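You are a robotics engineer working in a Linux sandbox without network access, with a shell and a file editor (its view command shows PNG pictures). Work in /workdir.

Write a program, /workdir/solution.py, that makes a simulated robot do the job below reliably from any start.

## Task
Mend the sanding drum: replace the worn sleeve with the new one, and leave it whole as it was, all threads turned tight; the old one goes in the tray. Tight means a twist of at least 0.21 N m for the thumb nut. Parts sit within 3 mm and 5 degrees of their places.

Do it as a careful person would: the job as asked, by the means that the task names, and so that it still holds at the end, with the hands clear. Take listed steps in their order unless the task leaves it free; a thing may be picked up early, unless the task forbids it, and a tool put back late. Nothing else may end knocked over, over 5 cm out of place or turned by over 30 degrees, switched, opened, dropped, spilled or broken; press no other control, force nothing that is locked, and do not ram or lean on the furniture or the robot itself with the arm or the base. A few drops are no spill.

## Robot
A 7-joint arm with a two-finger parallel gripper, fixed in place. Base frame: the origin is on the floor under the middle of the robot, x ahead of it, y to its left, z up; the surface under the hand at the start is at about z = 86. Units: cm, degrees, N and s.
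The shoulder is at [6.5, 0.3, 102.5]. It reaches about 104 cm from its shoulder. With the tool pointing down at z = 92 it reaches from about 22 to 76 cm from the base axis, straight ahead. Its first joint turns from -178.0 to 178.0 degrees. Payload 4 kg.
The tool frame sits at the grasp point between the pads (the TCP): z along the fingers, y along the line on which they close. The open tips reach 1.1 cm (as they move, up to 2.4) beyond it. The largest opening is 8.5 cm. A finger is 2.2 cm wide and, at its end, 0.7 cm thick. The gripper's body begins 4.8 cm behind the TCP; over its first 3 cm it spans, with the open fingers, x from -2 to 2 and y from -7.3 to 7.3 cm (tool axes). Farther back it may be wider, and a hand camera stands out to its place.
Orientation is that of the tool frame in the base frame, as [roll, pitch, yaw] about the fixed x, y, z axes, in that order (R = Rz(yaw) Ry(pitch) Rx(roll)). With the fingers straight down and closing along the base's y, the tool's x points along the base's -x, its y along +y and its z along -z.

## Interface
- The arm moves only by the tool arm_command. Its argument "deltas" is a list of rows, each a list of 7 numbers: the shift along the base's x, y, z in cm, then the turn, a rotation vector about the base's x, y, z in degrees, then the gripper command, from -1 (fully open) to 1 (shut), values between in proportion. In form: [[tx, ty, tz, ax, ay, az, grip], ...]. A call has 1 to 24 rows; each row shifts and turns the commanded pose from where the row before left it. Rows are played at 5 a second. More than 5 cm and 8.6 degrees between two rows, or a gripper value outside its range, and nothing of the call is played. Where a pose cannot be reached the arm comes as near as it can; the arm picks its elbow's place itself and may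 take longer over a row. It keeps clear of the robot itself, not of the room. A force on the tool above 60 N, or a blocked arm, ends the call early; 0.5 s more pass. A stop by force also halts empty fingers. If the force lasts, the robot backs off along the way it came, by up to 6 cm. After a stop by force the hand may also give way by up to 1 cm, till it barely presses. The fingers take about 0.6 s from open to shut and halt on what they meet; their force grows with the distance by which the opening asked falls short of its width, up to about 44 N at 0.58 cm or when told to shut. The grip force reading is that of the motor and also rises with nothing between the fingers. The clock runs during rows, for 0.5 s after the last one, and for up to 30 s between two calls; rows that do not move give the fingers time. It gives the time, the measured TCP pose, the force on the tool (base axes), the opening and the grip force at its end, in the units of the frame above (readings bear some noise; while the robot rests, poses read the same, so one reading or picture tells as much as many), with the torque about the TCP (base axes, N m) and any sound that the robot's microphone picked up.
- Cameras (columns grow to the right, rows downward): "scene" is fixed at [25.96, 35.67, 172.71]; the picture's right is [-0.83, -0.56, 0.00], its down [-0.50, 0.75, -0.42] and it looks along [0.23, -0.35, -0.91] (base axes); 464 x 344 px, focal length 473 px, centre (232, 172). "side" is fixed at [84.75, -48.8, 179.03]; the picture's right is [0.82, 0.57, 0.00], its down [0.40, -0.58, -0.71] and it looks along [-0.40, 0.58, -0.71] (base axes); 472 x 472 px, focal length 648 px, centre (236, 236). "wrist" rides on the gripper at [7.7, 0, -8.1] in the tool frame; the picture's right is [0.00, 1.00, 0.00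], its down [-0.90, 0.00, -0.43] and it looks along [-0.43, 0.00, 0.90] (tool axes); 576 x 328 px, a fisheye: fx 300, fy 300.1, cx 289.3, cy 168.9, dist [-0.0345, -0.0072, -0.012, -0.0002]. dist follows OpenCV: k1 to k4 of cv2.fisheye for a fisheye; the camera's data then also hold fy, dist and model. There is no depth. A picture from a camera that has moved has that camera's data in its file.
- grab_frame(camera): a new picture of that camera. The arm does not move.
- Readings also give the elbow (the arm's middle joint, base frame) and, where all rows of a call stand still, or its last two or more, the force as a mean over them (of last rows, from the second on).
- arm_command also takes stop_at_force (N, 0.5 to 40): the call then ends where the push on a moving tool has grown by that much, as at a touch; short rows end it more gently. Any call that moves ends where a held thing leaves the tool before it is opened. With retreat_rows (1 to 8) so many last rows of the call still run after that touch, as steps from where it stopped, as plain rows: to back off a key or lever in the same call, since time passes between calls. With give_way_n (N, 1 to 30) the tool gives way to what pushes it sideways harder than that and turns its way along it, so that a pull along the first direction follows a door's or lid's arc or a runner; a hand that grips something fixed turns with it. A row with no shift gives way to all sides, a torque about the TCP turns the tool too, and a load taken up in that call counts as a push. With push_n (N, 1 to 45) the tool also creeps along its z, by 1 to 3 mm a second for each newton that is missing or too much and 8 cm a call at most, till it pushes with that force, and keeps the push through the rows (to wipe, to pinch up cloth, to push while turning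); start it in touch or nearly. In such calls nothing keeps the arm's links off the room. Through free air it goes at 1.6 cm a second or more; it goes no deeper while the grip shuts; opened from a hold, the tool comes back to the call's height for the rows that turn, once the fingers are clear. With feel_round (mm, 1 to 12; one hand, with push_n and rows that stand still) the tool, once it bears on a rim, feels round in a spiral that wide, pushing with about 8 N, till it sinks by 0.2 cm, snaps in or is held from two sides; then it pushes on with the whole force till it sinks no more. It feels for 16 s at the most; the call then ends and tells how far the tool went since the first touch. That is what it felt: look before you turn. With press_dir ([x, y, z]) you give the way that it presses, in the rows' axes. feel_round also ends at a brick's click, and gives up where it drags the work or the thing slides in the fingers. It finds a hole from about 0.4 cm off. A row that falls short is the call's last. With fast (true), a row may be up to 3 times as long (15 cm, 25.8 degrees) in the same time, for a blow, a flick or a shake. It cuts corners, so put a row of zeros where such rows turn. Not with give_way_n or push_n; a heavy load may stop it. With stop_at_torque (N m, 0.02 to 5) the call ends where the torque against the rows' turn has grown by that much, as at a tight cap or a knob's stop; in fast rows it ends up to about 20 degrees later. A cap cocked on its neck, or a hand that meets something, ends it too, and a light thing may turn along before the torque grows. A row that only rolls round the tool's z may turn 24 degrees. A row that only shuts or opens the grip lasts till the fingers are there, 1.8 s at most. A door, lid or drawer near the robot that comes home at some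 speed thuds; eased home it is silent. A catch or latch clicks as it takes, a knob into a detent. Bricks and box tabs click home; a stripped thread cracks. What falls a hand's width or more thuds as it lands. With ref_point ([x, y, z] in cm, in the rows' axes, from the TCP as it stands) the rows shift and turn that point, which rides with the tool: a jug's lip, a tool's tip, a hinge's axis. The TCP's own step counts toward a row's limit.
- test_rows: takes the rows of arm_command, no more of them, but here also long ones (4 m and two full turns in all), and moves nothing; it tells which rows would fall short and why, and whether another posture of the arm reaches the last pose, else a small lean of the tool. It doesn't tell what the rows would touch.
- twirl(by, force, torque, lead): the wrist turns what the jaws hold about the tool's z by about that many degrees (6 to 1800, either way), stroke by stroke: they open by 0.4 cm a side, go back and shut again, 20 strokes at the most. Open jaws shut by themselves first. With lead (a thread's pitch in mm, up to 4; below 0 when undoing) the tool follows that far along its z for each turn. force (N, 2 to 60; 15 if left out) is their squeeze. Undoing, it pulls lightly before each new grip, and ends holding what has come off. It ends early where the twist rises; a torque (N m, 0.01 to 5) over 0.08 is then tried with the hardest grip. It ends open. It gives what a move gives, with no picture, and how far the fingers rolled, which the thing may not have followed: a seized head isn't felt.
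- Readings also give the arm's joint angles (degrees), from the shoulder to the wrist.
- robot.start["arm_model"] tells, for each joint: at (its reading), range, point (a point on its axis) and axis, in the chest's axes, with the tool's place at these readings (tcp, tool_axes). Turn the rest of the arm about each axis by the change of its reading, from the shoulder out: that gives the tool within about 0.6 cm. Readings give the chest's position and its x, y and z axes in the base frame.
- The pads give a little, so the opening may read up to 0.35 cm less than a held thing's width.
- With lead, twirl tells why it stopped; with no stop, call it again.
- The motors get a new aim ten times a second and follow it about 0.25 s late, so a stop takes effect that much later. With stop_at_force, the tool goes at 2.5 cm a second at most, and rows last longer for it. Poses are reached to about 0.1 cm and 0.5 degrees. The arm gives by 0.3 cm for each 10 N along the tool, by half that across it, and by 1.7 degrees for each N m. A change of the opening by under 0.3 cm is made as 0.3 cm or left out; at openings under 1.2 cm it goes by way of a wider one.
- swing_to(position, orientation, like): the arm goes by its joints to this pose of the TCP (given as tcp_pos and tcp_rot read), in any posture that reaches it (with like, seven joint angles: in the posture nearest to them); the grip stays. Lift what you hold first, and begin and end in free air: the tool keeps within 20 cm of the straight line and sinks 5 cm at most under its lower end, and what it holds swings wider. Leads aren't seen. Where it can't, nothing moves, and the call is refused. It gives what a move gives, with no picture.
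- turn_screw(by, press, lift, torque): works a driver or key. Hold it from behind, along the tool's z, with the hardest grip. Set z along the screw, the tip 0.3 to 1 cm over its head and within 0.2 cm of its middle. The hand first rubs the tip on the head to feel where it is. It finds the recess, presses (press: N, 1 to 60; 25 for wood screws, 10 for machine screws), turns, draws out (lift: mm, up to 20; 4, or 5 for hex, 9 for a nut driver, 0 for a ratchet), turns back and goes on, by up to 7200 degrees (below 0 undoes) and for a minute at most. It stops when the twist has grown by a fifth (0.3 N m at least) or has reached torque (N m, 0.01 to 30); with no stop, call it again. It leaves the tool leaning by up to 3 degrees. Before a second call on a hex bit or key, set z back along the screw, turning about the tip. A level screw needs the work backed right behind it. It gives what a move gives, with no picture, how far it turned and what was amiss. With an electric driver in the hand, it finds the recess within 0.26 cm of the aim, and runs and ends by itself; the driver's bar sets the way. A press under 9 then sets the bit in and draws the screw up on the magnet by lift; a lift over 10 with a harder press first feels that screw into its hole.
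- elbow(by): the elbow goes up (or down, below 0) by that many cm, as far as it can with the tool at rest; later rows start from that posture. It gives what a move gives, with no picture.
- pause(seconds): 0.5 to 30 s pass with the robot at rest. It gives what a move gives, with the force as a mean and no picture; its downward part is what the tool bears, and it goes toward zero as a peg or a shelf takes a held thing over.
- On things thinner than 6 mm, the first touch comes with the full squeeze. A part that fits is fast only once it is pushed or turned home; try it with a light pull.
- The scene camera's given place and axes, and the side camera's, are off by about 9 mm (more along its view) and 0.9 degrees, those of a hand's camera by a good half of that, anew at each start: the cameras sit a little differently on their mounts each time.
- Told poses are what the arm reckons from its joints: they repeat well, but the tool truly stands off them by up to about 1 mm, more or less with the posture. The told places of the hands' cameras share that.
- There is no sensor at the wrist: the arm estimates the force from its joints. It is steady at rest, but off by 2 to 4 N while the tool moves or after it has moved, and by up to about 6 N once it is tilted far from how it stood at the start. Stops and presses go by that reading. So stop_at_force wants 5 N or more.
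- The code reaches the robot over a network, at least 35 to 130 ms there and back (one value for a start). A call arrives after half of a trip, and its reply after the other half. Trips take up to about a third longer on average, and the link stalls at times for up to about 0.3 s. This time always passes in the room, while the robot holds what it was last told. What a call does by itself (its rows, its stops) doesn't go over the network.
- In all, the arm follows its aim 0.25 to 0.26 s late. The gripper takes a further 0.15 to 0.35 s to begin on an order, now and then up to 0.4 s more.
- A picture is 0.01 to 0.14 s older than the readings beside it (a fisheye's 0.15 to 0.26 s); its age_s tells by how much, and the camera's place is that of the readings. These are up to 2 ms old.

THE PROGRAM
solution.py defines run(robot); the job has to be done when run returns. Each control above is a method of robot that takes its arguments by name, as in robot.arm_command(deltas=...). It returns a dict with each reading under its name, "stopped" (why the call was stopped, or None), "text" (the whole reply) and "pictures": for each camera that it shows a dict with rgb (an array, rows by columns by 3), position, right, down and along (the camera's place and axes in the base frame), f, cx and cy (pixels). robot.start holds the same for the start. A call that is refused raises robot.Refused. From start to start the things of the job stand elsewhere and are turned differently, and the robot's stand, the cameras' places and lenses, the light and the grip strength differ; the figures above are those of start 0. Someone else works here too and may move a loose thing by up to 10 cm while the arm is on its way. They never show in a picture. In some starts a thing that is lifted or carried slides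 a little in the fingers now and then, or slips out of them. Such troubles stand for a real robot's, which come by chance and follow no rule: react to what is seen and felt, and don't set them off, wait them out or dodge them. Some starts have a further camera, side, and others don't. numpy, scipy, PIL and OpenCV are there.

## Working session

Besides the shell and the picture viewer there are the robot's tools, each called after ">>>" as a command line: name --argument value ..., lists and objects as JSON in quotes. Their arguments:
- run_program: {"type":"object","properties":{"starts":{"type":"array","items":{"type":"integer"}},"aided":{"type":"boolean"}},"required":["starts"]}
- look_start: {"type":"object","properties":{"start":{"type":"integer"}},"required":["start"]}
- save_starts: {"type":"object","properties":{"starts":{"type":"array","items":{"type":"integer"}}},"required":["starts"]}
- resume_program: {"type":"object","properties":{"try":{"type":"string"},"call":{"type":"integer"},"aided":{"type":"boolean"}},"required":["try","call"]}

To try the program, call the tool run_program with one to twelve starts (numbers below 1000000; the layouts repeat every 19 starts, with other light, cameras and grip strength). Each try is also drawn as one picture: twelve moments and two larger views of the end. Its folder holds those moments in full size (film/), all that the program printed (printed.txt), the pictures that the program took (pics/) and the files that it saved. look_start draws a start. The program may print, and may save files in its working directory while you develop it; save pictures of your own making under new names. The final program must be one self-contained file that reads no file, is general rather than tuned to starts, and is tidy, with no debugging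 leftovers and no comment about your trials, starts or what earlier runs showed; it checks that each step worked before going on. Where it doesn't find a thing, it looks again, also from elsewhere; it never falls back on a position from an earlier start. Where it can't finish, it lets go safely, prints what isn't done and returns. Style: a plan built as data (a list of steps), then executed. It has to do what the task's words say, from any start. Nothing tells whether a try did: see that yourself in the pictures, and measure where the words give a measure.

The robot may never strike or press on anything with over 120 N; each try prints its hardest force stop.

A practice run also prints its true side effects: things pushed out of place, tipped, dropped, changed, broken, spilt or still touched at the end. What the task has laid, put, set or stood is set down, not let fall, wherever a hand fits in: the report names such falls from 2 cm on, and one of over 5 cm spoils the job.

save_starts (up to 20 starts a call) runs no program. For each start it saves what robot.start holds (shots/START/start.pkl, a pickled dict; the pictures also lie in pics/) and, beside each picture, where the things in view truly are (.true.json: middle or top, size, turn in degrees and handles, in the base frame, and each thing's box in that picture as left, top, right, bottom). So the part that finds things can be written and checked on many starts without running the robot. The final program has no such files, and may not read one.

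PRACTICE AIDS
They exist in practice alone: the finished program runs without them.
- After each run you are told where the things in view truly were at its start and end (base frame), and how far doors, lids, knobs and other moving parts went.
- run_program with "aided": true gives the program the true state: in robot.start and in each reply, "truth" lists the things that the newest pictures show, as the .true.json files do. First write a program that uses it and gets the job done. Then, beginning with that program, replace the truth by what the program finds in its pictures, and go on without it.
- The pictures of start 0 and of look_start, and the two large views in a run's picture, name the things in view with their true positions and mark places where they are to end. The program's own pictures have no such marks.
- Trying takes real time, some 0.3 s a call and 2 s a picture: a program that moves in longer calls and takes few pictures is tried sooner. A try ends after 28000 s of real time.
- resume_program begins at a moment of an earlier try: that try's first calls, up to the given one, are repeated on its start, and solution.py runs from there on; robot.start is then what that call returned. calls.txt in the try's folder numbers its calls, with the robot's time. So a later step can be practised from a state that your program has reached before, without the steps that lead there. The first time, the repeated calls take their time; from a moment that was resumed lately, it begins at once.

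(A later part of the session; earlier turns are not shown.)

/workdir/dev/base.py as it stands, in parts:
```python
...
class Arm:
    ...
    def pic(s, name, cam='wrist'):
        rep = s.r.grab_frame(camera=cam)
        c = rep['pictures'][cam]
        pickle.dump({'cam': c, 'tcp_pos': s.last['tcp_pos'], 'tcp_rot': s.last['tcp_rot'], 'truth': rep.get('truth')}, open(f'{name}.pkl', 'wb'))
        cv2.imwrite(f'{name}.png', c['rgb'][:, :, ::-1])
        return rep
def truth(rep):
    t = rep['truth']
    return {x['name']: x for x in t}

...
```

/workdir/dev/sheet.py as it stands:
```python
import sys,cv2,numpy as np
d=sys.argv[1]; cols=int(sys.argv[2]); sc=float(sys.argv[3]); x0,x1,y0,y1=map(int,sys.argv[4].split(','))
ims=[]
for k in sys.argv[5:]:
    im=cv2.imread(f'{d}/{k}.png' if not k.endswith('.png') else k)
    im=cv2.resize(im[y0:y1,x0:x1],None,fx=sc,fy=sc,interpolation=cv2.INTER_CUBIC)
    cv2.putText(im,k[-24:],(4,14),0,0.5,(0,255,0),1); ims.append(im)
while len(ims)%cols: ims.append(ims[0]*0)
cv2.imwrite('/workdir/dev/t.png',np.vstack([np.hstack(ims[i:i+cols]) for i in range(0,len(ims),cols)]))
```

```bash
cd /workdir; cat > dev/vis0.py <<'E'
import numpy as np, cv2, pickle
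from scipy.spatial.transform import Rotation as Rot
from scipy.optimize import least_squares
from scipy import ndimage as ndi
class View:
    def __init__(s, pic, mount=np.zeros(6)):
        s.pic = pic; s.rgb = pic['rgb'].astype(np.float32)
        s.f = np.array([pic['f'], pic.get('fy', pic['f'])]); s.c = np.array([pic['cx'], pic['cy']]); s.k = pic['dist']
        s.set(mount)
    def set(s, m):
        A = np.column_stack([s.pic[k] for k in ('right', 'down', 'along')])
        s.eye = s.pic['position'] + A @ m[:3]; s.A = A @ Rot.from_rotvec(m[3:], degrees=True).as_matrix()
    def bend(s, t): return t * np.polyval([*s.k[::-1], 1], t * t)
    def project(s, P):
        q = (P - s.eye) @ s.A; r = np.hypot(q[..., 0], q[..., 1]) + 1e-9
        return q[..., :2] * (s.bend(np.arctan2(r, q[..., 2])) / r)[..., None] * s.f + s.c
    def local(s, uv):
        m = (uv - s.c) / s.f; d = np.linalg.norm(m, axis=-1) + 1e-9
        t = np.linspace(0, 1.3, 600); t = np.interp(d, s.bend(t), t)
        return np.concatenate([m * (np.sin(t) / d)[..., None], np.cos(t)[..., None]], -1)
    def at(s, uv, z):
        d = s.local(uv) @ s.A.T
        return s.eye + d * ((z - s.eye[2]) / d[..., 2])[..., None]
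    def sample(s, P, img=None):
        uv = s.project(P).astype(np.float32)
        return cv2.remap(s.rgb if img is None else img, uv[..., 0], uv[..., 1], cv2.INTER_CUBIC, borderMode=cv2.BORDER_REPLICATE)
def ring(c, r, n=72):
    a = np.linspace(0, 2 * np.pi, n, endpoint=False); d = np.stack([np.cos(a), np.sin(a), 0 * a], 1)
    return np.array(c) + r * d, d
def edges(v, c, r, w, n=72):
    P, d = ring(c, r, n); s = np.linspace(-w, w, 41)
    Q = P[:, None] + s[None, :, None] * d[:, None]
    I = v.sample(Q); g = np.linalg.norm(ndi.gaussian_filter1d(I, 2, axis=1, order=1, mode='nearest'), axis=2)
    k = np.argmax(g[:, 3:-3], 1) + 3; i = np.arange(n)
    a, b, e = g[i, k - 1], g[i, k], g[i, k + 1]
    ok = (b >= a) & (b >= e) & (b > 0.3)
    off = s[k] + (s[1] - s[0]) * 0.5 * (a - e) / np.minimum(a - 2 * b + e, -1e-9)
    return v.project(P + off[:, None] * d)[ok], b[ok]
def load(f): return pickle.load(open(f, 'rb'))
E
cat > dev/cal0.py <<'E'
import sys; sys.path.insert(0,'dev')
from vis0 import *
def calib(run, c, ks):
    V = [View(load(f'runs/{run}/cal{k}.pkl')['cam']) for k in ks]
    E = []
    for v in V:
        best = None
        # coarse
        g = np.arange(-1.2, 1.21, 0.05)
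        for dx in g[::2]:
            for dy in g[::2]:
                sc = 0
                for r in (1.53, 0.4):
                    P, d = ring([c[0] + dx, c[1] + dy, 99.3], r, 24)
                    sc += np.sqrt(np.linalg.norm(v.sample((P + .08 * d)[None]) - v.sample((P - .08 * d)[None]), axis=2)).mean()
                if best is None or sc > best[0]: best = (sc, dx, dy)
        cc = np.array([c[0] + best[1], c[1] + best[2], 99.3]); rr = [1.53, 0.4]
        for w in (0.25, 0.18):
            e = [edges(v, cc, r, w)[0] for r in rr]
            f = least_squares(lambda x: np.concatenate([np.linalg.norm(v.at(u, 99.3)[:, :2] - x[:2], axis=1) - x[2 + j] for j, u in enumerate(e)]), [*cc[:2], *rr], loss='soft_l1', f_scale=0.02).x
            cc[:2] = f[:2]; rr = f[2:]
        E.append(e)
    def res(x):
        out = []
        for v, e in zip(V, E):
            v.set(x[:6])
            for j, u in enumerate(e): out.append((np.linalg.norm(v.at(u, 99.3)[:, :2] - x[6:8], axis=1) - x[8 + j]) / 0.03)
        return np.concatenate(out + [x[:3] / 0.3 * 2, x[3:6] / 0.35 * 2])
    s = least_squares(res, [0] * 6 + list(c) + [1.53, 0.4], loss='soft_l1')
    print(run, np.round(s.x, 3))
    for v, e in zip(V, E):
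        f = least_squares(lambda x: np.concatenate([np.linalg.norm(v.at(u, 99.3)[:, :2] - x[:2], axis=1) - x[2 + j] for j, u in enumerate(e)]), s.x[6:], loss='soft_l1', f_scale=0.02)
        print('   ', np.round(f.x - [*s.x[6:8], 0, 0], 3), np.round(np.median(np.abs(f.fun)), 3))
    return s.x
if __name__ == '__main__':
    np.set_printoptions(suppress=True, linewidth=150)
    np.save('dev/m0.npy', calib('007_start0', (52.4, 8), range(9))[:6])
    calib('007_start13', (62.4, 13), range(9))
    calib('007_start3', (47.4, 13), range(9))
E
python3 dev/cal0.py
```

```text
007_start0 [-0.185 -0.352 -0.122 -0.669  0.233 -0.563 52.459  8.033  1.582  0.419]
    [ 0.014 -0.009  1.585  0.407] 0.014
    [0.003 0.004 1.58  0.419] 0.012
    [-0.001 -0.014  1.57   0.422] 0.011
    [-0.021  0.001  1.569  0.421] 0.013
    [-0.01   0.019  1.59   0.416] 0.015
    [-0.002 -0.002  1.593  0.421] 0.01
    [ 0.009 -0.001  1.579  0.422] 0.011
    [0.01  0.003 1.592 0.417] 0.011
    [-0.007 -0.004  1.57   0.424] 0.01
007_start13 [-0.15  -0.215 -0.139 -0.799  0.073 -0.06  62.356 12.999  1.583  0.419]
    [ 0.01  -0.01   1.598  0.41 ] 0.015
    [ 0.018 -0.02   1.579  0.418] 0.013
    [ 0.001 -0.004  1.576  0.426] 0.013
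    [ 0.003 -0.001  1.57   0.426] 0.015
    [0.002 0.006 1.6   0.415] 0.013
    [-0.008 -0.01   1.599  0.412] 0.011
    [-0.016  0.013  1.573  0.421] 0.012
    [-0.007  0.014  1.586  0.415] 0.01
    [-0.003  0.007  1.57   0.426] 0.012
007_start3 [ 0.198 -0.331 -0.822 -0.026  0.508 -0.307 47.4   12.919  1.578  0.405]
    [ 0.003 -0.002  1.595  0.402] 0.015
    [-0.001 -0.     1.583  0.403] 0.011
    [-0.009  0.005  1.557  0.411] 0.012
    [-0.011  0.003  1.559  0.408] 0.015
    [-0.005  0.009  1.592  0.398] 0.014
    [0.009 0.008 1.582 0.401] 0.011
    [0.007 0.002 1.59  0.412] 0.015
    [-0.004 -0.006  1.578  0.402] 0.009
    [ 0.008 -0.012  1.566  0.413] 0.011
```

```bash
cd /workdir; cat > dev/geo.py <<'E'
import sys; sys.path.insert(0,'dev')
from vis0 import *
m=np.load('dev/m0.npy'); c=(52.459,8.033)
def scan(f, zs, cxy=c):
    v=View(load(f)['cam'],m); rs=np.arange(0.25,3.2,0.02); S=np.zeros((len(zs),len(rs)))
    for i,z in enumerate(zs):
        P,d=ring([*cxy,z],0,90); Q=P[:,None]+rs[None,:,None]*d[:,None]
        g=np.linalg.norm(ndi.gaussian_filter1d(v.sample(Q),1.5,axis=1,order=1),axis=2)
        S[i]=np.sqrt(g).mean(0)
    mx=(ndi.maximum_filter(S,(7,7))==S)
    pk=sorted([(round(S[i,j],2),round(zs[i],2),round(rs[j],2)) for i,j in zip(*np.nonzero(mx))],reverse=True)[:8]
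    print(f.split('/')[-1],' '.join(f'({s} z{z} r{r})' for s,z,r in pk))
for n in ('c_0','p_0','s_0','d_0'): scan(f'runs/004_start0/{n}.pkl',np.arange(88,99.5,0.04))
scan('runs/006_start0/on_sleeve.pkl',np.arange(88,99.5,0.04))
scan('runs/004_start0/put_48_-2.pkl',np.arange(85.8,88,0.04),(48.04,-1.97))
scan('runs/004_start0/put_55_-1.pkl',np.arange(85.8,88,0.04),(55.02,-1.0))
E
python3 dev/geo.py; python3 dev/sheet.py runs/004_start0 4 3.5 230,350,90,230 c_0 p_0 s_0 d_0 put_48_-2 put_55_-1 put_60_-1 runs/007_start8/cal2.png
```

```text
c_0.pkl (5.91 z98.52 r0.31) (4.99 z97.52 r1.09) (4.5 z95.56 r2.79) (3.48 z97.48 r0.33) (3.48 z95.64 r1.39) (3.43 z96.4 r1.07) (2.9 z97.0 r1.29) (2.87 z93.32 r0.45)
p_0.pkl (4.09 z96.32 r0.43) (4.05 z97.32 r0.39) (3.58 z98.36 r0.29) (3.28 z92.72 r0.29) (3.19 z95.48 r2.85) (3.13 z95.36 r2.77) (2.95 z95.88 r1.23) (2.95 z94.88 r1.19)
s_0.pkl (6.44 z98.44 r0.31) (5.49 z95.04 r2.53) (4.0 z94.72 r2.69) (3.97 z95.36 r2.37) (3.79 z95.12 r2.29) (3.62 z95.04 r2.77) (3.5 z97.32 r0.43) (3.17 z97.52 r0.31)
d_0.pkl (4.67 z98.4 r0.31) (3.52 z95.08 r2.31) (3.48 z94.68 r2.51) (3.36 z97.28 r0.41) (3.29 z95.2 r0.43) (3.18 z97.96 r0.43) (2.97 z97.48 r0.29) (2.87 z96.2 r0.41)
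on_sleeve.pkl (6.13 z98.44 r0.31) (4.71 z95.12 r2.51) (3.94 z94.84 r2.45) (3.83 z95.4 r2.37) (3.69 z95.44 r2.57) (3.63 z94.8 r2.67) (3.6 z95.08 r2.29) (3.47 z94.52 r2.59)
put_48_-2.pkl (6.36 z87.28 r0.43) (3.43 z86.4 r2.81) (3.18 z85.92 r1.21) (3.17 z86.28 r0.99) (2.82 z87.04 r1.31) (2.51 z86.28 r1.37) (2.23 z86.08 r0.31) (2.17 z87.96 r1.71)
put_55_-1.pkl (5.15 z86.92 r0.43) (3.77 z86.92 r1.11) (2.88 z85.8 r1.11) (2.73 z86.24 r0.81) (2.62 z87.52 r0.75) (2.43 z86.48 r1.37) (1.93 z88.0 r0.29) (1.8 z86.12 r1.61)
```

View /workdir/dev/t.png

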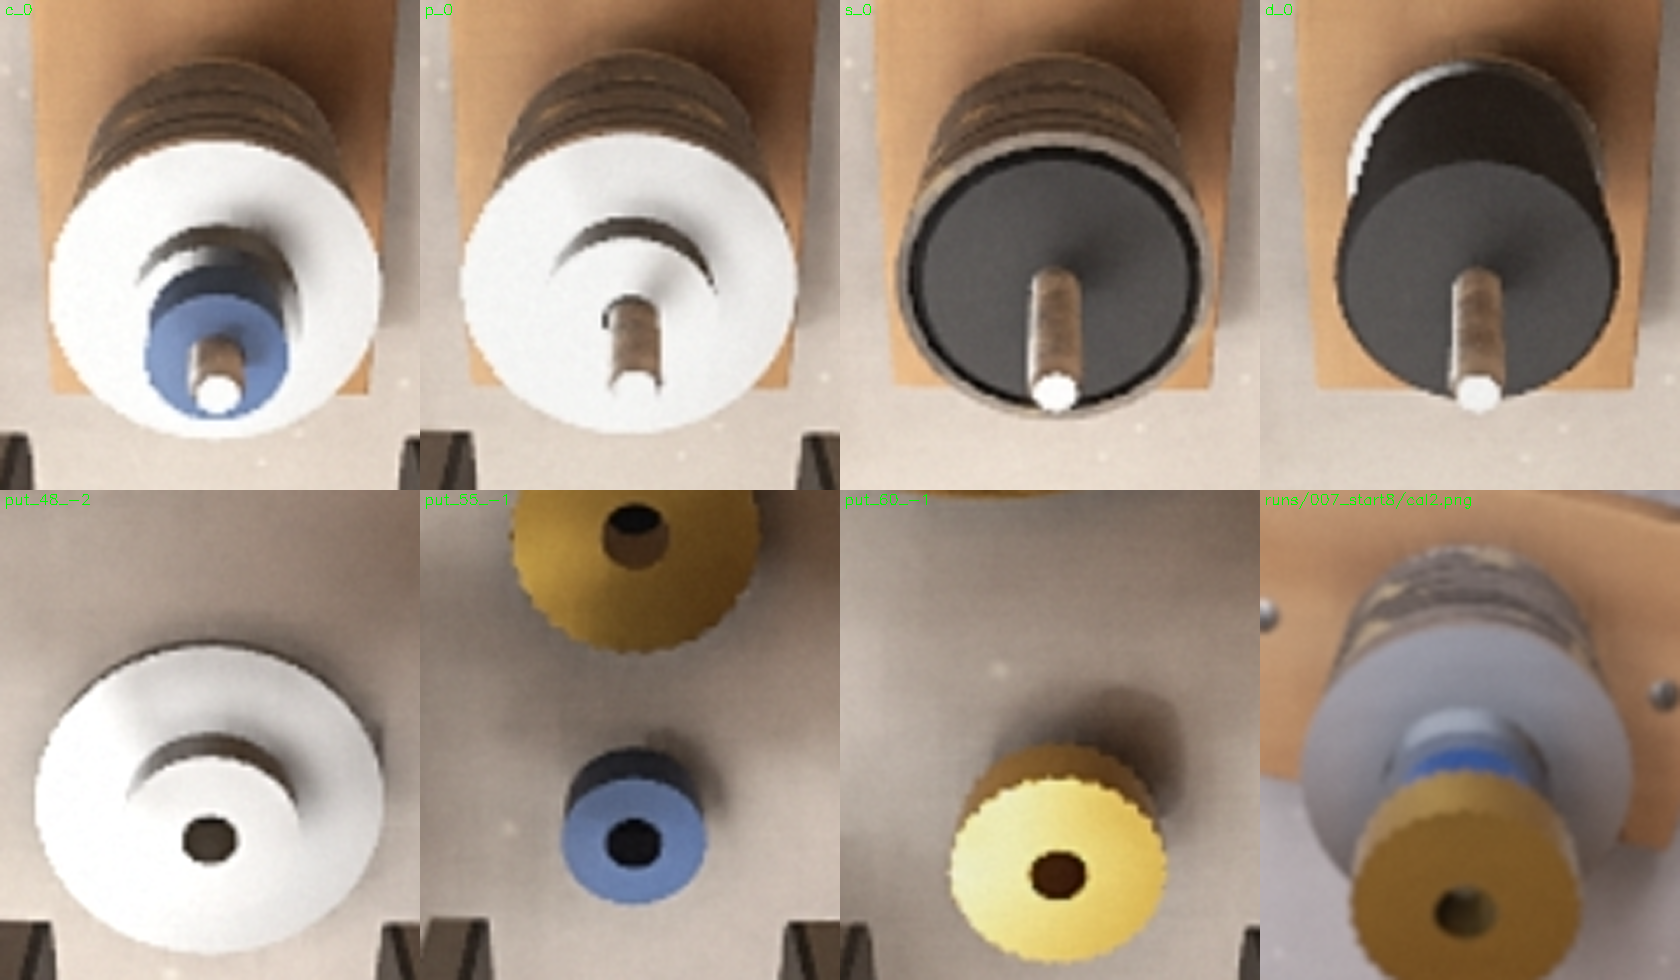

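```bash
cd /workdir; mkdir -p src; cat > src/a_parts.py <<'E'
"""Mend the sanding drum: swap its worn sleeve for the new one and put it together again.

The job is the list PLAN at the end of this file. Every step looks with the hand camera, acts,
and checks its result. Lengths are in cm, angles in degrees, forces in N, twists in N m.
"""
from dataclasses import dataclass

import cv2
import numpy as np
from scipy import ndimage
from scipy.optimize import least_squares
from scipy.spatial.transform import Rotation

# ------------------------------------------------------------------------------------ the things

UP = np.array([0.0, 0.0, 1.0])
BENCH = 86.0
SPINDLE_TOP = BENCH + 12.45
DRUM_TOP = BENCH + 9.0
TRAY_SIDE, TRAY_RIM, TRAY_FLOOR = 10.5, BENCH + 2.5, BENCH + 0.4
THREAD_PITCH_MM = 1.25
TIGHT = 0.21


@dataclass(frozen=True)
class Part:
    """A turned part: a stack of cylinders with a bore through it."""
    name: str
    tiers: tuple    # (radius, from, to) of each cylinder, measured from the foot
    bore: float     # radius of the hole
    colour: str
    seat: float     # height of the foot when the part is in place on the drum
    tips: float     # how far above the foot the fingertips end in a grip
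    squeeze: float  # how much narrower than the part the fingers are told to close

    @property
    def height(self):
        return self.tiers[-1][2]

    @property
    def radius(self):
        return self.tiers[0][0]

    @property
    def width(self):
        """The diameter by which it is gripped."""
        return 2 * self.tiers[-1][0]


NUT = Part("thumb nut", ((1.57, 0.0, 1.9),), 0.42, "brass", BENCH + 11.4, 0.3, 1.0)
COLLAR = Part("blue collar", ((1.1, 0.0, 1.1),), 0.43, "blue", BENCH + 10.3, 0.2, 1.0)
PLATE = Part("pressure plate", ((2.8, 0.0, 0.4), (1.4, 0.4, 1.3)), 0.43, "steel", BENCH + 9.0, 0.6, 1.0)
WORN = Part("worn sleeve", ((2.73, 0.0, 5.0),), 2.5, "brown", BENCH + 4.0, 3.1, 0.45)
NEW = Part("new sleeve", ((2.73, 0.0, 5.0),), 2.5, "red", BENCH + 4.0, 3.1, 0.45)


@dataclass
class Pose:
    """Where a part is: the middle of its foot, and the direction from foot to top."""
    foot: np.ndarray
    axis: np.ndarray

    @property
    def tilt(self):
        return np.degrees(np.arccos(np.clip(self.axis[2], -1, 1)))


def upright(xy, z):
    return Pose(np.array([xy[0], xy[1], z], float), UP)


def unit(v):
    return v / (np.linalg.norm(v, axis=-1, keepdims=True) + 1e-12)


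def bearing(degrees):
    return np.array([np.cos(np.radians(degrees)), np.sin(np.radians(degrees)), 0.0])


class Trouble(Exception):
    """An attempt at a step did not work out."""


E
cat > src/b_vision.py <<'E'
# ---------------------------------------------------------------------------------------- seeing

class View:
    """One picture of the hand's fisheye camera; `mount` corrects its told place and axes."""

    def __init__(self, picture, mount, gap):
        self.picture = picture
        self.gap = gap
        self.rgb = picture["rgb"].astype(np.float32)
        self.focal = np.array([picture["f"], picture.get("fy", picture["f"])])
        self.middle = np.array([picture["cx"], picture["cy"]])
        self.lens = [*np.asarray(picture["dist"])[::-1], 1.0]
        self.remount(mount)
        smooth = cv2.GaussianBlur(self.rgb, (0, 0), 0.8)
        self.log = np.log(smooth + 8)
        dx, dy = (cv2.Sobel(self.log, cv2.CV_32F, *d, scale=1 / 8) for d in ((1, 0), (0, 1)))
        self.slope = np.sqrt((dx * dx + dy * dy).mean(2))
        twice = ((dx + 1j * dy) ** 2).mean(2) / (self.slope ** 2 + 0.012 ** 2)
        self.grain = np.dstack([twice.real, twice.imag]).astype(np.float32)
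        tint = self.log[..., [0, 2]] - self.log[..., [1]]
        grey = (np.linalg.norm(tint, axis=2) < 0.3) & (smooth.min(2) > 90)
        if grey.sum() < 500:
            grey = smooth.min(2) >= np.median(smooth.min(2))
        self.tint = tint - np.median(tint[grey], axis=0)
        self.light = self.log[..., 1] - np.median(self.log[..., 1][grey])

    def remount(self, mount):
        told = np.column_stack([self.picture[k] for k in ("right", "down", "along")])
        self.eye = np.asarray(self.picture["position"]) + told @ mount[:3]
        self.axes = told @ Rotation.from_rotvec(mount[3:], degrees=True).as_matrix()

    def project(self, points):
        q = (points - self.eye) @ self.axes
        off = np.hypot(q[..., 0], q[..., 1]) + 1e-9
        angle = np.minimum(np.arctan2(off, q[..., 2]), 1.25)
        bent = angle * np.polyval(self.lens, angle * angle)
        return q[..., :2] * (bent / off)[..., None] * self.focal + self.middle

    def ground(self, pixels, z):
        """Where the rays of these pixels meet the level z."""
        m = (np.asarray(pixels, float) - self.middle) / self.focal
        angles = np.linspace(0, 1.25, 500)
        angle = np.interp(np.linalg.norm(m, axis=-1), angles * np.polyval(self.lens, angles ** 2), angles)
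        ray = np.concatenate([unit(m) * np.sin(angle)[..., None], np.cos(angle)[..., None]], -1) @ self.axes.T
        return self.eye + ray * ((z - self.eye[2]) / np.minimum(ray[..., 2], -0.05))[..., None]

    def inside(self, pixels):
        size = np.array(self.rgb.shape[1::-1])
        lit = np.linalg.norm((pixels - self.middle) / self.focal, axis=-1) < 0.92
        return lit & np.all((pixels > 2) & (pixels < size - 3), axis=-1)

    def read(self, image, pixels, smooth=cv2.INTER_LINEAR):
        """The image's values at these pixels, zero outside it."""
        flat = pixels.reshape(-1, 2).astype(np.float32)
        rows = np.resize(flat, (len(flat) // 1000 + 1, 1000, 2))
        values = cv2.remap(image.astype(np.float32), rows, None, smooth)
        return values.reshape(-1, *image.shape[2:])[:len(flat)].reshape(pixels.shape[:-1] + image.shape[2:])

    def shows(self, colour):
        """Which pixels have this colour, with the light's cast taken out."""
        red, blue = self.tint[..., 0], self.tint[..., 1]
        return {
            "red": (red > 0.55) & (blue > -0.4),
            "blue": (blue - red > 0.3) & (blue > 0.15),
            "brass": (blue < -0.22) & (red < 0.55) & (blue < -0.9 * red),
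            "yellow": (blue < -0.4) & (red < 0.3),
            "brown": (self.light < -0.35) & (red < 0.45) & (blue < 0.12),
            "steel": (np.hypot(red, blue) < 0.3) & (self.light > -1.0),
        }[colour]


def circle(pose, radius, level, count):
    """Points round a part's axis, with the outward direction at each."""
    first = unit(np.cross(pose.axis, [0.0, 1.0, 0.0] if abs(pose.axis[2]) > 0.5 else UP))
    turn = np.linspace(0, 2 * np.pi, count, endpoint=False)[:, None]
    out = np.cos(turn) * first + np.sin(turn) * np.cross(pose.axis, first)
    return pose.foot + level * pose.axis + radius * out, out


def hidden(part, pose, points, eye):
    """Which points the part itself hides from the eye."""
    path = points[:, None] - pose.foot + np.linspace(0.08, 7, 70)[:, None] * unit(eye - points)[:, None]
    level = path @ pose.axis
    off = np.linalg.norm(path - level[..., None] * pose.axis, axis=2)
    return np.any([(off < r - 0.02) & (off > part.bore + 0.02) & (level > low + 0.02) & (level < high - 0.02)
                   for r, low, high in part.tiers], axis=(0, 2))


def outline(part, pose, eye):
    """The part's edges as seen from the eye: points, and the direction of the edge at each."""
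    facing = (eye - pose.foot) @ pose.axis > part.height / 2
    rims = [(r, level) for r, low, high in part.tiers for level in (low, high)]
    points, along = [], []
    for radius, level in rims + [(part.bore, part.height if facing else 0.0)]:
        rim, out = circle(pose, radius, level, 60 if radius > 1 else 40)
        points.append(rim)
        along.append(np.cross(pose.axis, out))
    sideways = eye - pose.foot - ((eye - pose.foot) @ pose.axis) * pose.axis
    for radius, low, high in part.tiers:
        cos = radius / np.linalg.norm(sideways)
        if cos < 0.8 and high - low > 1:
            levels = np.arange(low + 0.3, high - 0.2, 0.25)[:, None]
            for sin in np.array([-1, 1]) * np.sqrt(1 - cos * cos):
                out = cos * unit(sideways) + sin * np.cross(pose.axis, unit(sideways))
                points.append(pose.foot + radius * out + levels * pose.axis)
                along.append(np.tile(pose.axis, (len(levels), 1)))
    points, along = np.vstack(points), np.vstack(along)
    seen = ~hidden(part, pose, points, eye)
    return points[seen], along[seen]


def across(view, points, along):
    """The points' pixels, and the direction across the edge at each."""
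    pixels = view.project(points)
    run = unit(view.project(points + 0.02 * along) - pixels)
    return pixels, run[..., ::-1] * [1, -1]


def edge_match(view, pixels, normals):
    """For each pixel: 1 where the picture has an edge that runs as expected, about 0 on plain ground."""
    twice = np.stack([normals[..., 0] ** 2 - normals[..., 1] ** 2, 2 * normals[..., 0] * normals[..., 1]], -1)
    return (view.read(view.grain, pixels) * twice).sum(-1)


def trace(view, points, along, reach):
    """Looks across each expected edge for the real one. Gives which were found, where, and the normals."""
    pixels, normals = across(view, points, along)
    steps = np.arange(-reach - 1.5, reach + 1.6, 0.25)
    lines = view.read(view.rgb, pixels[:, None] + steps[:, None] * normals[:, None], cv2.INTER_CUBIC)
    rise = np.linalg.norm(ndimage.gaussian_filter1d(lines, 3, axis=1, order=1, mode="nearest"), axis=2)
    before, here, after = rise[:, :-2], rise[:, 1:-1], rise[:, 2:]
    steps = steps[1:-1]
    peaks = here * (here > before) * (here >= after) * (abs(steps) <= reach) * np.exp(-1.5 * (steps / reach) ** 2)
    best = (np.arange(len(pixels)), peaks.argmax(1))
    bend = np.minimum(before[best] - 2 * here[best] + after[best], -1e-9)
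    shift = steps[best[1]] + 0.125 * (before[best] - after[best]) / bend
    found = (peaks[best] > 0.4) & view.inside(pixels)
    return found, (pixels + shift[:, None] * normals)[found], normals[found]


def fit(view, part, pose, shifts, turns=(), reaches=(4, 2.5, 1.5, 1.5)):
    """Moves the pose along `shifts` and about `turns` till the part's edges lie on the picture's."""
    shifts, turns = np.reshape(shifts, (-1, 3)), np.reshape(turns, (-1, 3))
    for reach in reaches:
        points, along = outline(part, pose, view.eye)
        found, pixels, normals = trace(view, points, along, reach)
        if found.sum() < 15:
            break
        pivot = pose.foot + part.height * pose.axis

        def moved(x, these):
            return Rotation.from_rotvec(x[len(shifts):] @ turns).apply(these - pivot) + pivot + x[:len(shifts)] @ shifts

        def misfit(x):
            return np.append(((view.project(moved(x, points[found])) - pixels) * normals).sum(1), 0.5 * x)

        x = least_squares(misfit, np.zeros(len(shifts) + len(turns)), loss="cauchy", f_scale=reach / 4).x
        foot, top = moved(x, np.array([pose.foot, pose.foot + pose.axis]))
        pose = Pose(foot, top - foot)
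    return pose


def likeness(view, part, pose):
    """How well the picture shows the part in this pose: by its edges, and by its colour (both up to 1)."""
    pixels, normals = across(view, *outline(part, pose, view.eye))
    if len(pixels) < 20 or view.inside(pixels).mean() < 0.8:
        return 0.0, 0.0
    skin = []
    for radius, low, high in part.tiers:
        skin.append(circle(pose, radius, (low + high) / 2, 24)[0])
        if radius - part.bore > 0.5:
            skin += [circle(pose, radius - 0.3, level, 24)[0] for level in (low, high)]
        else:
            skin += [circle(pose, r, level, 24)[0] for r in (radius, part.bore) for level in (low + 1, high - 1)]
    skin = np.vstack(skin)
    skin = skin[~hidden(part, pose, skin, view.eye)]
    return edge_match(view, pixels, normals).mean(), view.read(view.shows(part.colour), view.project(skin)).mean()


def level_grid(centre, reach, step, z):
    line = np.arange(-reach, reach + step / 2, step)
    x, y = np.meshgrid(centre[0] + line, centre[1] + line, indexing="ij")
    return np.dstack([x, y, np.full_like(x, z)])


def ring_places(view, rings, centre, reach, count=4):
    """The places near `centre` that look most like level circles (radius, z) about one upright axis."""
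    step = 0.1
    total = 0
    for radius, z in rings:
        border = round(radius / step) + 3
        grid = level_grid(centre, round(reach / step) * step + border * step, step, z)
        flat = cv2.GaussianBlur(view.read(view.log, view.project(grid)), (0, 0), 0.7)
        dx, dy = (cv2.Sobel(flat, cv2.CV_32F, *d, scale=1 / 8) for d in ((1, 0), (0, 1)))
        twice = ((dx + 1j * dy) ** 2).mean(2) / ((dx * dx + dy * dy).mean(2) + 0.015 ** 2)
        offsets = np.arange(-border, border + 1)
        spoke = offsets[None, :] + 1j * offsets[:, None]
        weight = np.exp(-0.5 * ((abs(spoke) - radius / step) / 0.8) ** 2)
        kernel = weight / weight.sum() * np.exp(2j * np.angle(spoke))
        score = cv2.filter2D(twice.real, -1, kernel.real) + cv2.filter2D(twice.imag, -1, kernel.imag)
        inner = np.s_[border:-border, border:-border]
        total = total + score[inner] * view.inside(view.project(grid[inner]))
    peaks = np.argwhere((total == ndimage.maximum_filter(total, 9)) & (total > 0.15 * len(rings)))
    return [grid[inner][i, j, :2] for i, j in sorted(peaks, key=lambda p: -total[tuple(p)])[:count]]


def spot_upright(view, part, z, centre, reach):
    """The part standing with its foot at z near `centre`, as (score, pose), or None."""
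    rings = [(part.radius, z + part.tiers[0][2]), (part.bore, z + part.height)]
    found = []
    for xy in ring_places(view, rings, centre, reach, count=6 if reach > 3 else 2):
        pose = fit(view, part, upright(xy, z), np.eye(3)[:2], reaches=(2.5, 1.5, 1.5))
        edges, colour = likeness(view, part, pose)
        if edges > 0.4 and colour > 0.6:
            found.append((edges, pose))
    return max(found, key=lambda f: f[0], default=None)


E
cat > dev/t1.py <<'E'
import sys,pickle,glob,time
exec(open('src/a_parts.py').read()+open('src/b_vision.py').read())
np.set_printoptions(suppress=True,precision=2,linewidth=160)
def L(f,m=np.zeros(6)):
    d=pickle.load(open(f,'rb')); v=View(d['cam'],m,8.5); v.truth={t['name']:t for t in d['truth']}; return v
if __name__=='__main__':
  for s in (0,3,4,8,13):
    for k in range(5):
        v=L(f'runs/007_start{s}/sv{k}.pkl'); out=[]
        for part,z in ((NUT,NUT.seat),(NEW,BENCH),(COLLAR,BENCH),(PLATE,BENCH),(WORN,BENCH),(NUT,BENCH)):
            t=time.time(); r=spot_upright(v,part,z,v.eye[:2],25)
            tr=v.truth.get(part.name,{}).get('centre',[0,0])
            out.append('-' if r is None else f"{part.name[:3]} {np.array(likeness(v,part,r[1]))} d{r[1].foot[:2]-tr[:2]}")
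        print(s,k,' | '.join(out),round(time.time()-t,2))
E
python3 dev/t1.py
```

```text
0 0 thu [0.78 0.78] d[-0.04  0.01] | - | - | - | - | thu [0.41 0.97] d[-1.95 -2.02] 0.63
0 1 thu [0.66 0.93] d[-0.22  0.02] | - | - | - | - | - 0.61
0 2 - | - | - | - | - | - 0.6
0 3 - | - | - | - | - | - 0.59
0 4 thu [0.96 0.75] d[-0.06 -0.07] | - | blu [0.53 0.72] d[ -5.57 -16.43] | - | - | - 0.62
3 0 - | - | blu [0.47 0.77] d[ -5.59 -15.39] | - | - | thu [0.51 0.69] d[ 1.58 -2.11] 0.7
3 1 - | - | - | - | - | - 0.76
3 2 - | - | blu [0.45 0.66] d[ -5.73 -15.62] | - | - | - 0.91
3 3 - | - | - | - | wor [0.42 1.  ] d[35.85 -4.32] | thu [0.44 0.68] d[ 1.21 -1.77] 0.89
3 4 thu [0.78 0.75] d[-0.32  0.17] | - | blu [0.49 0.75] d[ -5.69 -15.42] | - | - | thu [0.46 0.71] d[ 1.91 -1.69] 1.12
4 0 - | - | - | - | - | - 0.88
4 1 - | - | - | - | - | - 0.92
4 2 - | - | blu [0.6  0.72] d[ -6.12 -15.97] | - | wor [0.47 0.61] d[4.09 1.5 ] | thu [0.5  0.65] d[ 1.17 -2.  ] 0.71
4 3 - | - | - | - | wor [0.57 0.62] d[23.93 33.88] | - 0.71
4 4 thu [0.74 0.83] d[-0.46 -0.08] | - | - | - | wor [0.43 1.  ] d[-0.22 -3.07] | thu [0.4  0.95] d[ 4.36 -0.24] 0.72
8 0 thu [0.77 0.68] d[-0.04  0.18] | - | blu [0.53 0.69] d[ -5.17 -16.19] | - | wor [0.42 1.  ] d[-27.69  -3.57] | thu [0.53 0.96] d[4.33 0.46] 0.69
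8 1 thu [0.67 0.79] d[-0.18  0.46] | - | - | - | wor [0.4  0.65] d[ 5.14 -4.17] | thu [0.76 1.  ] d[ 7.33 -6.82] 0.73
8 2 thu [0.63 0.83] d[ 0.01 -0.25] | - | - | - | - | - 0.91
8 3 thu [0.93 0.83] d[0.08 0.12] | - | - | - | - | - 0.9
8 4 - | - | blu [0.59 0.73] d[ -4.98 -15.95] | - | - | - 0.95
13 0 thu [0.81 0.74] d[ 0.08 -0.05] | new [0.94 0.68] d[0.27 0.  ] | blu [0.52 0.72] d[ -5.18 -16.28] | - | - | thu [0.42 1.  ] d[ 1.95 -0.22] 1.15
13 1 thu [0.74 0.89] d[0.03 0.09] | - | - | - | - | thu [0.46 0.96] d[-4.29 -0.26] 0.76
13 2 thu [0.7  0.84] d[ 0.07 -0.13] | - | - | - | - | - 0.83
13 3 thu [0.85 0.82] d[ 0.14 -0.04] | new [0.95 0.65] d[ 0.3  -0.07] | - | - | - | thu [0.41 1.  ] d[4.94 0.03] 0.86
13 4 thu [0.78 0.78] d[ 0.09 -0.07] | - | blu [0.5  0.71] d[ -4.89 -16.18] | - | - | thu [0.45 0.98] d[5.32 2.12] 0.66
```

```bash
cd /workdir; cat > dev/t2.py <<'E'
exec(open('dev/t1.py').read().split("if __name__")[0])
import json
def skinpts(v,part,pose):
    skin=[]
    for radius, low, high in part.tiers:
        if radius - part.bore > 0.5: skin += [circle(pose, radius - 0.45, high, 24)[0]]
        else: skin += [circle(pose, r, level, 24)[0] for r in (radius, part.bore) for level in (low + 2, high - 2)]
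    skin=np.vstack(skin); return skin[~hidden(part,pose,skin,v.eye)]
def st(v,P):
    px=v.project(P)
    if len(px)==0 or not v.inside(px).all(): return None
    return np.r_[np.median(v.read(v.tint,px),0),np.median(v.read(v.light,px))]
R={}
views=[]
for i in range(19):
    s=pickle.load(open(f'shots/{i}/start.pkl','rb')); v=View(s['pictures']['wrist'],np.zeros(6),8.5)
    v.truth={t['name']:t for t in json.load(open(f'shots/{i}/pics/000_wrist.true.json'))['things'] if 'box' in t or 'top' in t}; views.append(v)
views+=[L(f) for f in glob.glob('runs/00[4-7]*/*.pkl')]
for v in views:
    for part in (NUT,COLLAR,PLATE,WORN,NEW):
        t=v.truth.get(part.name)
        if t and t['tilt']<3 and (part in (NUT,NEW) or t['foot_top_z'][0]<87 or t['foot_top_z'][0]>98):
            r=st(v,skinpts(v,part,upright(t['centre'],t['foot_top_z'][0])))
            if r is not None: R.setdefault(part.name,[]).append(r)
    t=v.truth.get('drum scrap')
    if t:
        for nm,r,z in (('tray in',2.5,86.4),('tray out',4.5,86.4)):
            r=st(v,circle(upright(t['top'],z),r,0,20)[0])
            if r is not None: R.setdefault(nm,[]).append(r)
    t=v.truth.get('thumb nut')
    if t and t['centre'][2]==98.3:
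        r=st(v,np.array([[t['centre'][0]-5,t['centre'][1]+d,88.5] for d in (-2,-1.5,1.5,2)]))
        if r is not None: R.setdefault('wood',[]).append(r)
for k,r in R.items():
    r=np.array(r); print(k,len(r)); print(np.percentile(r,[0,10,25,50,75,90,100],axis=0).T)
E
python3 dev/t2.py
```

```text
thumb nut 136
[[-0.1   0.02  0.14  0.26  0.33  0.35  0.37]
 [-0.85 -0.81 -0.79 -0.69 -0.59 -0.35 -0.02]
 [-1.34 -0.8  -0.77 -0.59 -0.35  0.19  0.33]]
new sleeve 113
[[-0.01  0.26  0.44  0.56  0.61  0.64  0.67]
 [-0.49 -0.14 -0.11 -0.1  -0.09 -0.07  0.02]
 [-1.62 -1.45 -1.37 -1.28 -1.02 -0.92 -0.06]]
tray in 136
[[-0.05  0.05  0.05  0.09  0.14  0.24  0.62]
 [-0.99 -0.76 -0.62 -0.46 -0.42 -0.39 -0.09]
 [-1.9  -1.23  0.02  0.11  0.14  0.17  0.23]]
tray out 131
[[ 0.09  0.11  0.12  0.13  0.15  0.18  0.66]
 [-0.92 -0.75 -0.57 -0.47 -0.43 -0.38 -0.13]
 [-1.78 -0.61 -0.23 -0.07 -0.01  0.02  0.09]]
wood 86
[[-0.09  0.02  0.15  0.19  0.21  0.25  0.48]
 [-0.41 -0.33 -0.29 -0.26 -0.22 -0.16  0.  ]
 [-1.39 -0.52 -0.28 -0.15 -0.08  0.2   0.33]]
blue collar 39
[[-0.32 -0.3  -0.28 -0.27 -0.24 -0.16 -0.15]
 [ 0.25  0.27  0.35  0.39  0.39  0.41  0.41]
 [-1.15 -1.02 -0.85 -0.66 -0.56 -0.41 -0.29]]
pressure plate 44
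[[-0.14 -0.05 -0.02 -0.01 -0.    0.01  0.11]
 [-0.63  0.01  0.02  0.03  0.04  0.06  0.23]
 [-1.53 -0.73 -0.24 -0.17 -0.15  0.17  0.39]]
worn sleeve 21
[[ 0.11  0.18  0.2   0.2   0.21  0.21  0.63]
 [-0.38 -0.34 -0.32 -0.31 -0.29 -0.26 -0.1 ]
 [-1.9  -1.36 -1.32 -1.3  -1.28 -1.23 -1.08]]
```

```bash
cd /workdir; python3 - <<'E'
import re
s=open('src/b_vision.py').read()
s=s.replace('''    def __init__(self, picture, mount, gap):
        self.picture = picture
        self.gap = gap
''','''    def __init__(self, picture, mount):
        self.picture = picture
''')
a=s.index('    def shows('); b=s.index('def circle(')
s=s[:a]+'''    def shows(self, colour):
        """Which pixels have this colour, with the light's cast taken out."""
        red, blue = self.tint[..., 0], self.tint[..., 1]
        hue = (np.degrees(np.arctan2(-blue, red)) + 60) % 360 - 60
        measures = hue, np.hypot(red, blue), self.light
        return np.all([(m >= low) & (m <= high) for m, (low, high) in zip(measures, COLOURS[colour])], axis=0)


'''+s[b:]
s=s.replace('''class View:''','''# Ranges of hue, saturation and log brightness, each taken against the grey of the bench.
COLOURS = {
    "red": ((-20, 32), (0.25, 9), (-9, 9)),
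    "brass": ((57, 115), (0.1, 9), (-9, 9)),
    "yellow": ((66, 100), (0.27, 9), (-1.2, 9)),
    "blue": ((200, 270), (0.14, 9), (-9, 9)),
    "brown": ((30, 90), (0.08, 0.6), (-9, -0.45)),
    "steel": ((-60, 300), (0, 0.22), (-1.3, 9)),
}


class View:''')
a=s.index('def likeness('); b=s.index('def level_grid(')
s=s[:a]+'''def likeness(view, part, pose):
    """How well the picture shows the part in this pose: up to 1, and 0 if its colour is wrong."""
    points, along = outline(part, pose, view.eye)
    pixels, normals = across(view, points, along)
    if len(pixels) < 20 or view.inside(pixels).mean() < 0.8:
        return 0.0
    skin = [circle(pose, part.radius, level, 24)[0] for level in np.array([0.3, 0.7]) * part.tiers[0][2]]
    if part.radius - part.bore > 0.5:
        skin += [circle(pose, r, level, 24)[0] for r in (0.7, part.width / 2 - 0.25) for level in (0, part.height)]
    skin = np.vstack(skin)
    skin = skin[~hidden(part, pose, skin, view.eye)]
    coloured = view.shows(part.colour)
    around = circle(Pose(pose.foot + pose.axis * part.height / 2, unit(view.eye - pose.foot)),
                    np.hypot(part.radius, part.height / 2) + 0.3, 0, 36)[0]
    if view.read(coloured, view.project(skin)).mean() < 0.55:
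        return 0.0
    if part is COLLAR and view.read(coloured, view.project(around)).mean() > 0.6:
        return 0.0
    match = edge_match(view, pixels, normals)
    on_bore = np.linalg.norm(np.cross(points - pose.foot, pose.axis), axis=1) < part.bore + 0.01
    outer = match[~on_bore].mean()
    return min(outer, (outer + match[on_bore].mean()) / 2) if on_bore.any() else outer


'''+s[b:]
a=s.index('        edges, colour = likeness'); 
s=s[:a]+'''        found.append((likeness(view, part, pose), pose))
    return max((f for f in found if f[0] > 0.4), key=lambda f: f[0], default=None)


def bare_bench(view, centre):
    """Which pixels show bare bench: plain grey ground that is joined to the ground round `centre`."""
    plain = (ndimage.maximum_filter(view.slope, 3) < 0.035) & (np.linalg.norm(view.tint, axis=2) < 0.17)
    patches, count = ndimage.label(plain & (view.light > -1.0))
    ring = view.project(np.vstack([circle(upright(centre, BENCH), r, 0, 90)[0] for r in (8, 10, 12, 14)]))
    hits = view.read(patches, ring[view.inside(ring)], cv2.INTER_NEAREST).astype(int)
    keep = np.bincount(hits, minlength=count + 1) >= 12
    keep[0] = False
    return ndimage.binary_dilation(keep[patches], iterations=2)


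class Relief:
    """The most that anything on the bench can be high: a ray that reaches bare bench passed through air."""
    STEP, REACH = 0.5, 42.0
    LEVELS = np.array([0, 0.8, 1.6, 2.4, 3.2, 4, 5, 6, 7, 8, 10, 12, 14, 17])

    def __init__(self, centre):
        self.centre = np.array(centre[:2])
        self.grid = level_grid(centre, self.REACH, self.STEP, BENCH)
        self.air = np.zeros((len(self.LEVELS), *self.grid.shape[:2]), bool)

    def add(self, view):
        bare = bare_bench(view, self.centre)
        for air, level in zip(self.air, self.LEVELS):
            pixels = view.project(self.grid + level * UP)
            air |= view.inside(pixels) & (view.read(bare, pixels) > 0.99)

    def heights(self):
        """Things stand on the bench, so each ends under the lowest air above its place."""
        return BENCH + np.where(self.air.any(0), self.LEVELS[self.air.argmax(0)], self.LEVELS[-1])


def spot_tray(view, centre, reach):
    """The middle of the yellow tray near `centre`, or None."""
    step = 0.15
    grid = level_grid(centre, reach + TRAY_SIDE, step, TRAY_RIM - 0.3)
    pixels = view.project(grid)
    yellow = (view.read(view.shows("yellow"), pixels) > 0.5) & view.inside(pixels)
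    patches, count = ndimage.label(ndimage.binary_opening(ndimage.binary_closing(yellow, iterations=1)))
    for label in np.flatnonzero(np.bincount(patches.ravel())[1:] * step ** 2 > 25) + 1:
        cells = np.argwhere(patches == label).astype(np.float32)
        middle, sides, _ = cv2.minAreaRect(cells)
        filled = cv2.contourArea(cv2.convexHull(cells)) / (sides[0] * sides[1])
        if filled > 0.88 and np.all(abs(np.array(sides) * step - TRAY_SIDE - 0.3) < 1.2):
            return grid[0, 0, :2] + np.array(middle) * step
    return None


'''
open('src/b_vision.py','w').write(s)
E
cat > dev/t1.py <<'E'
import sys,pickle,glob,time
exec(open('src/a_parts.py').read()+open('src/b_vision.py').read())
np.set_printoptions(suppress=True,precision=2,linewidth=160)
def L(f,m=np.zeros(6)):
    d=pickle.load(open(f,'rb')); v=View(d['cam'],m); v.truth={t['name']:t for t in d['truth']}; return v
if __name__=='__main__':
  rows=[]
  for s in (0,3,4,8,13):
    V=[L(f'runs/007_start{s}/sv{k}.pkl') for k in range(5)]
    for k,v in enumerate(V):
        out=[]
        for part,z in ((NUT,NUT.seat),(NEW,BENCH),(COLLAR,BENCH),(PLATE,BENCH),(WORN,BENCH),(NUT,BENCH)):
            t=time.time(); r=spot_upright(v,part,z,v.eye[:2],25)
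            tr=v.truth.get(part.name,{}).get('centre',[0,0])
            out.append('-' if r is None else f"{part.name[:3]} {r[0]:.2f} d{np.linalg.norm(r[1].foot[:2]-tr[:2]):.1f}")
        tr=spot_tray(v,v.eye[:2],25)
        print(s,k,' | '.join(out),None if tr is None else tr-v.truth['drum scrap']['top'][:2])
    c=V[0].truth['thumb nut']['centre']; R=Relief(c)
    C=[L(f'runs/007_start{s}/cal{k}.pkl') for k in (0,3,4)]
    for v in V+C: R.add(v)
    h=cv2.resize(cv2.applyColorMap(((R.heights()-86)*15).astype(np.uint8),cv2.COLORMAP_TURBO)[::-1,::-1],(328,328),interpolation=cv2.INTER_NEAREST)
    ims=[]
    for v in (V[0],C[1]):
        im=v.picture['rgb'][:,:,::-1].copy(); b=bare_bench(v,c); im[b]=im[b]*[0.6,1,0.6]; ims.append(im)
    rows.append(np.hstack(ims+[h]))
  cv2.imwrite('dev/t.png',np.vstack(rows[1:]))
E
python3 dev/t1.py
```

```text
0 0 thu 0.74 d0.0 | new 0.88 d0.2 | - | - | - | - [0.28 0.01]
0 1 thu 0.55 d0.2 | new 0.93 d0.0 | - | - | - | - [0.1  0.09]
0 2 - | - | - | - | - | - None
0 3 - | new 0.88 d0.2 | - | pre 0.42 d14.8 | - | - None
0 4 thu 0.96 d0.1 | new 0.89 d0.2 | - | - | - | - [0.27 0.  ]
3 0 thu 0.59 d0.3 | - | - | - | - | - [-0.18 -0.06]
3 1 - | - | - | - | - | - [-0.47  0.15]
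3 2 - | - | - | - | - | - None
3 3 - | - | - | - | - | - None
3 4 thu 0.78 d0.4 | new 0.79 d0.4 | - | - | - | - [-0.33 -0.2 ]
4 0 - | new 0.62 d0.9 | - | - | - | - [-0.58  0.06]
4 1 - | - | - | - | - | - None
4 2 - | new 0.86 d0.8 | - | - | - | - [-0.54  0.59]
4 3 thu 0.41 d43.2 | - | - | - | - | - [-0.73  0.06]
4 4 thu 0.72 d0.5 | new 0.81 d0.6 | - | - | - | - [-0.39  0.15]
8 0 thu 0.74 d0.2 | new 0.85 d0.1 | - | - | - | thu 0.47 d4.3 [-0.01 -0.13]
8 1 thu 0.58 d0.5 | new 0.91 d0.3 | - | - | - | thu 0.75 d10.0 [-0.16  0.07]
8 2 thu 0.51 d0.3 | - | - | - | - | - None
8 3 thu 0.90 d0.1 | new 0.83 d0.0 | - | - | wor 0.59 d0.4 | - [ 0.1  -0.16]
8 4 - | - | - | - | - | - [-0.29 -0.24]
13 0 thu 0.79 d0.1 | new 0.94 d0.3 | - | - | - | - [0.34 0.04]
13 1 thu 0.66 d0.1 | new 0.89 d0.2 | - | - | - | - [0.23 0.1 ]
13 2 thu 0.60 d0.1 | - | - | - | - | - None
13 3 thu 0.85 d0.1 | new 0.94 d0.3 | - | - | - | - [0.39 0.  ]
13 4 thu 0.75 d0.1 | - | - | - | - | - [0.3  0.04]<string>:265: RuntimeWarning: Mean of empty slice.
numpy/_core/_methods.py:144: RuntimeWarning: invalid value encountered in divide
  ret = ret.dtype.type(ret / rcount)
```

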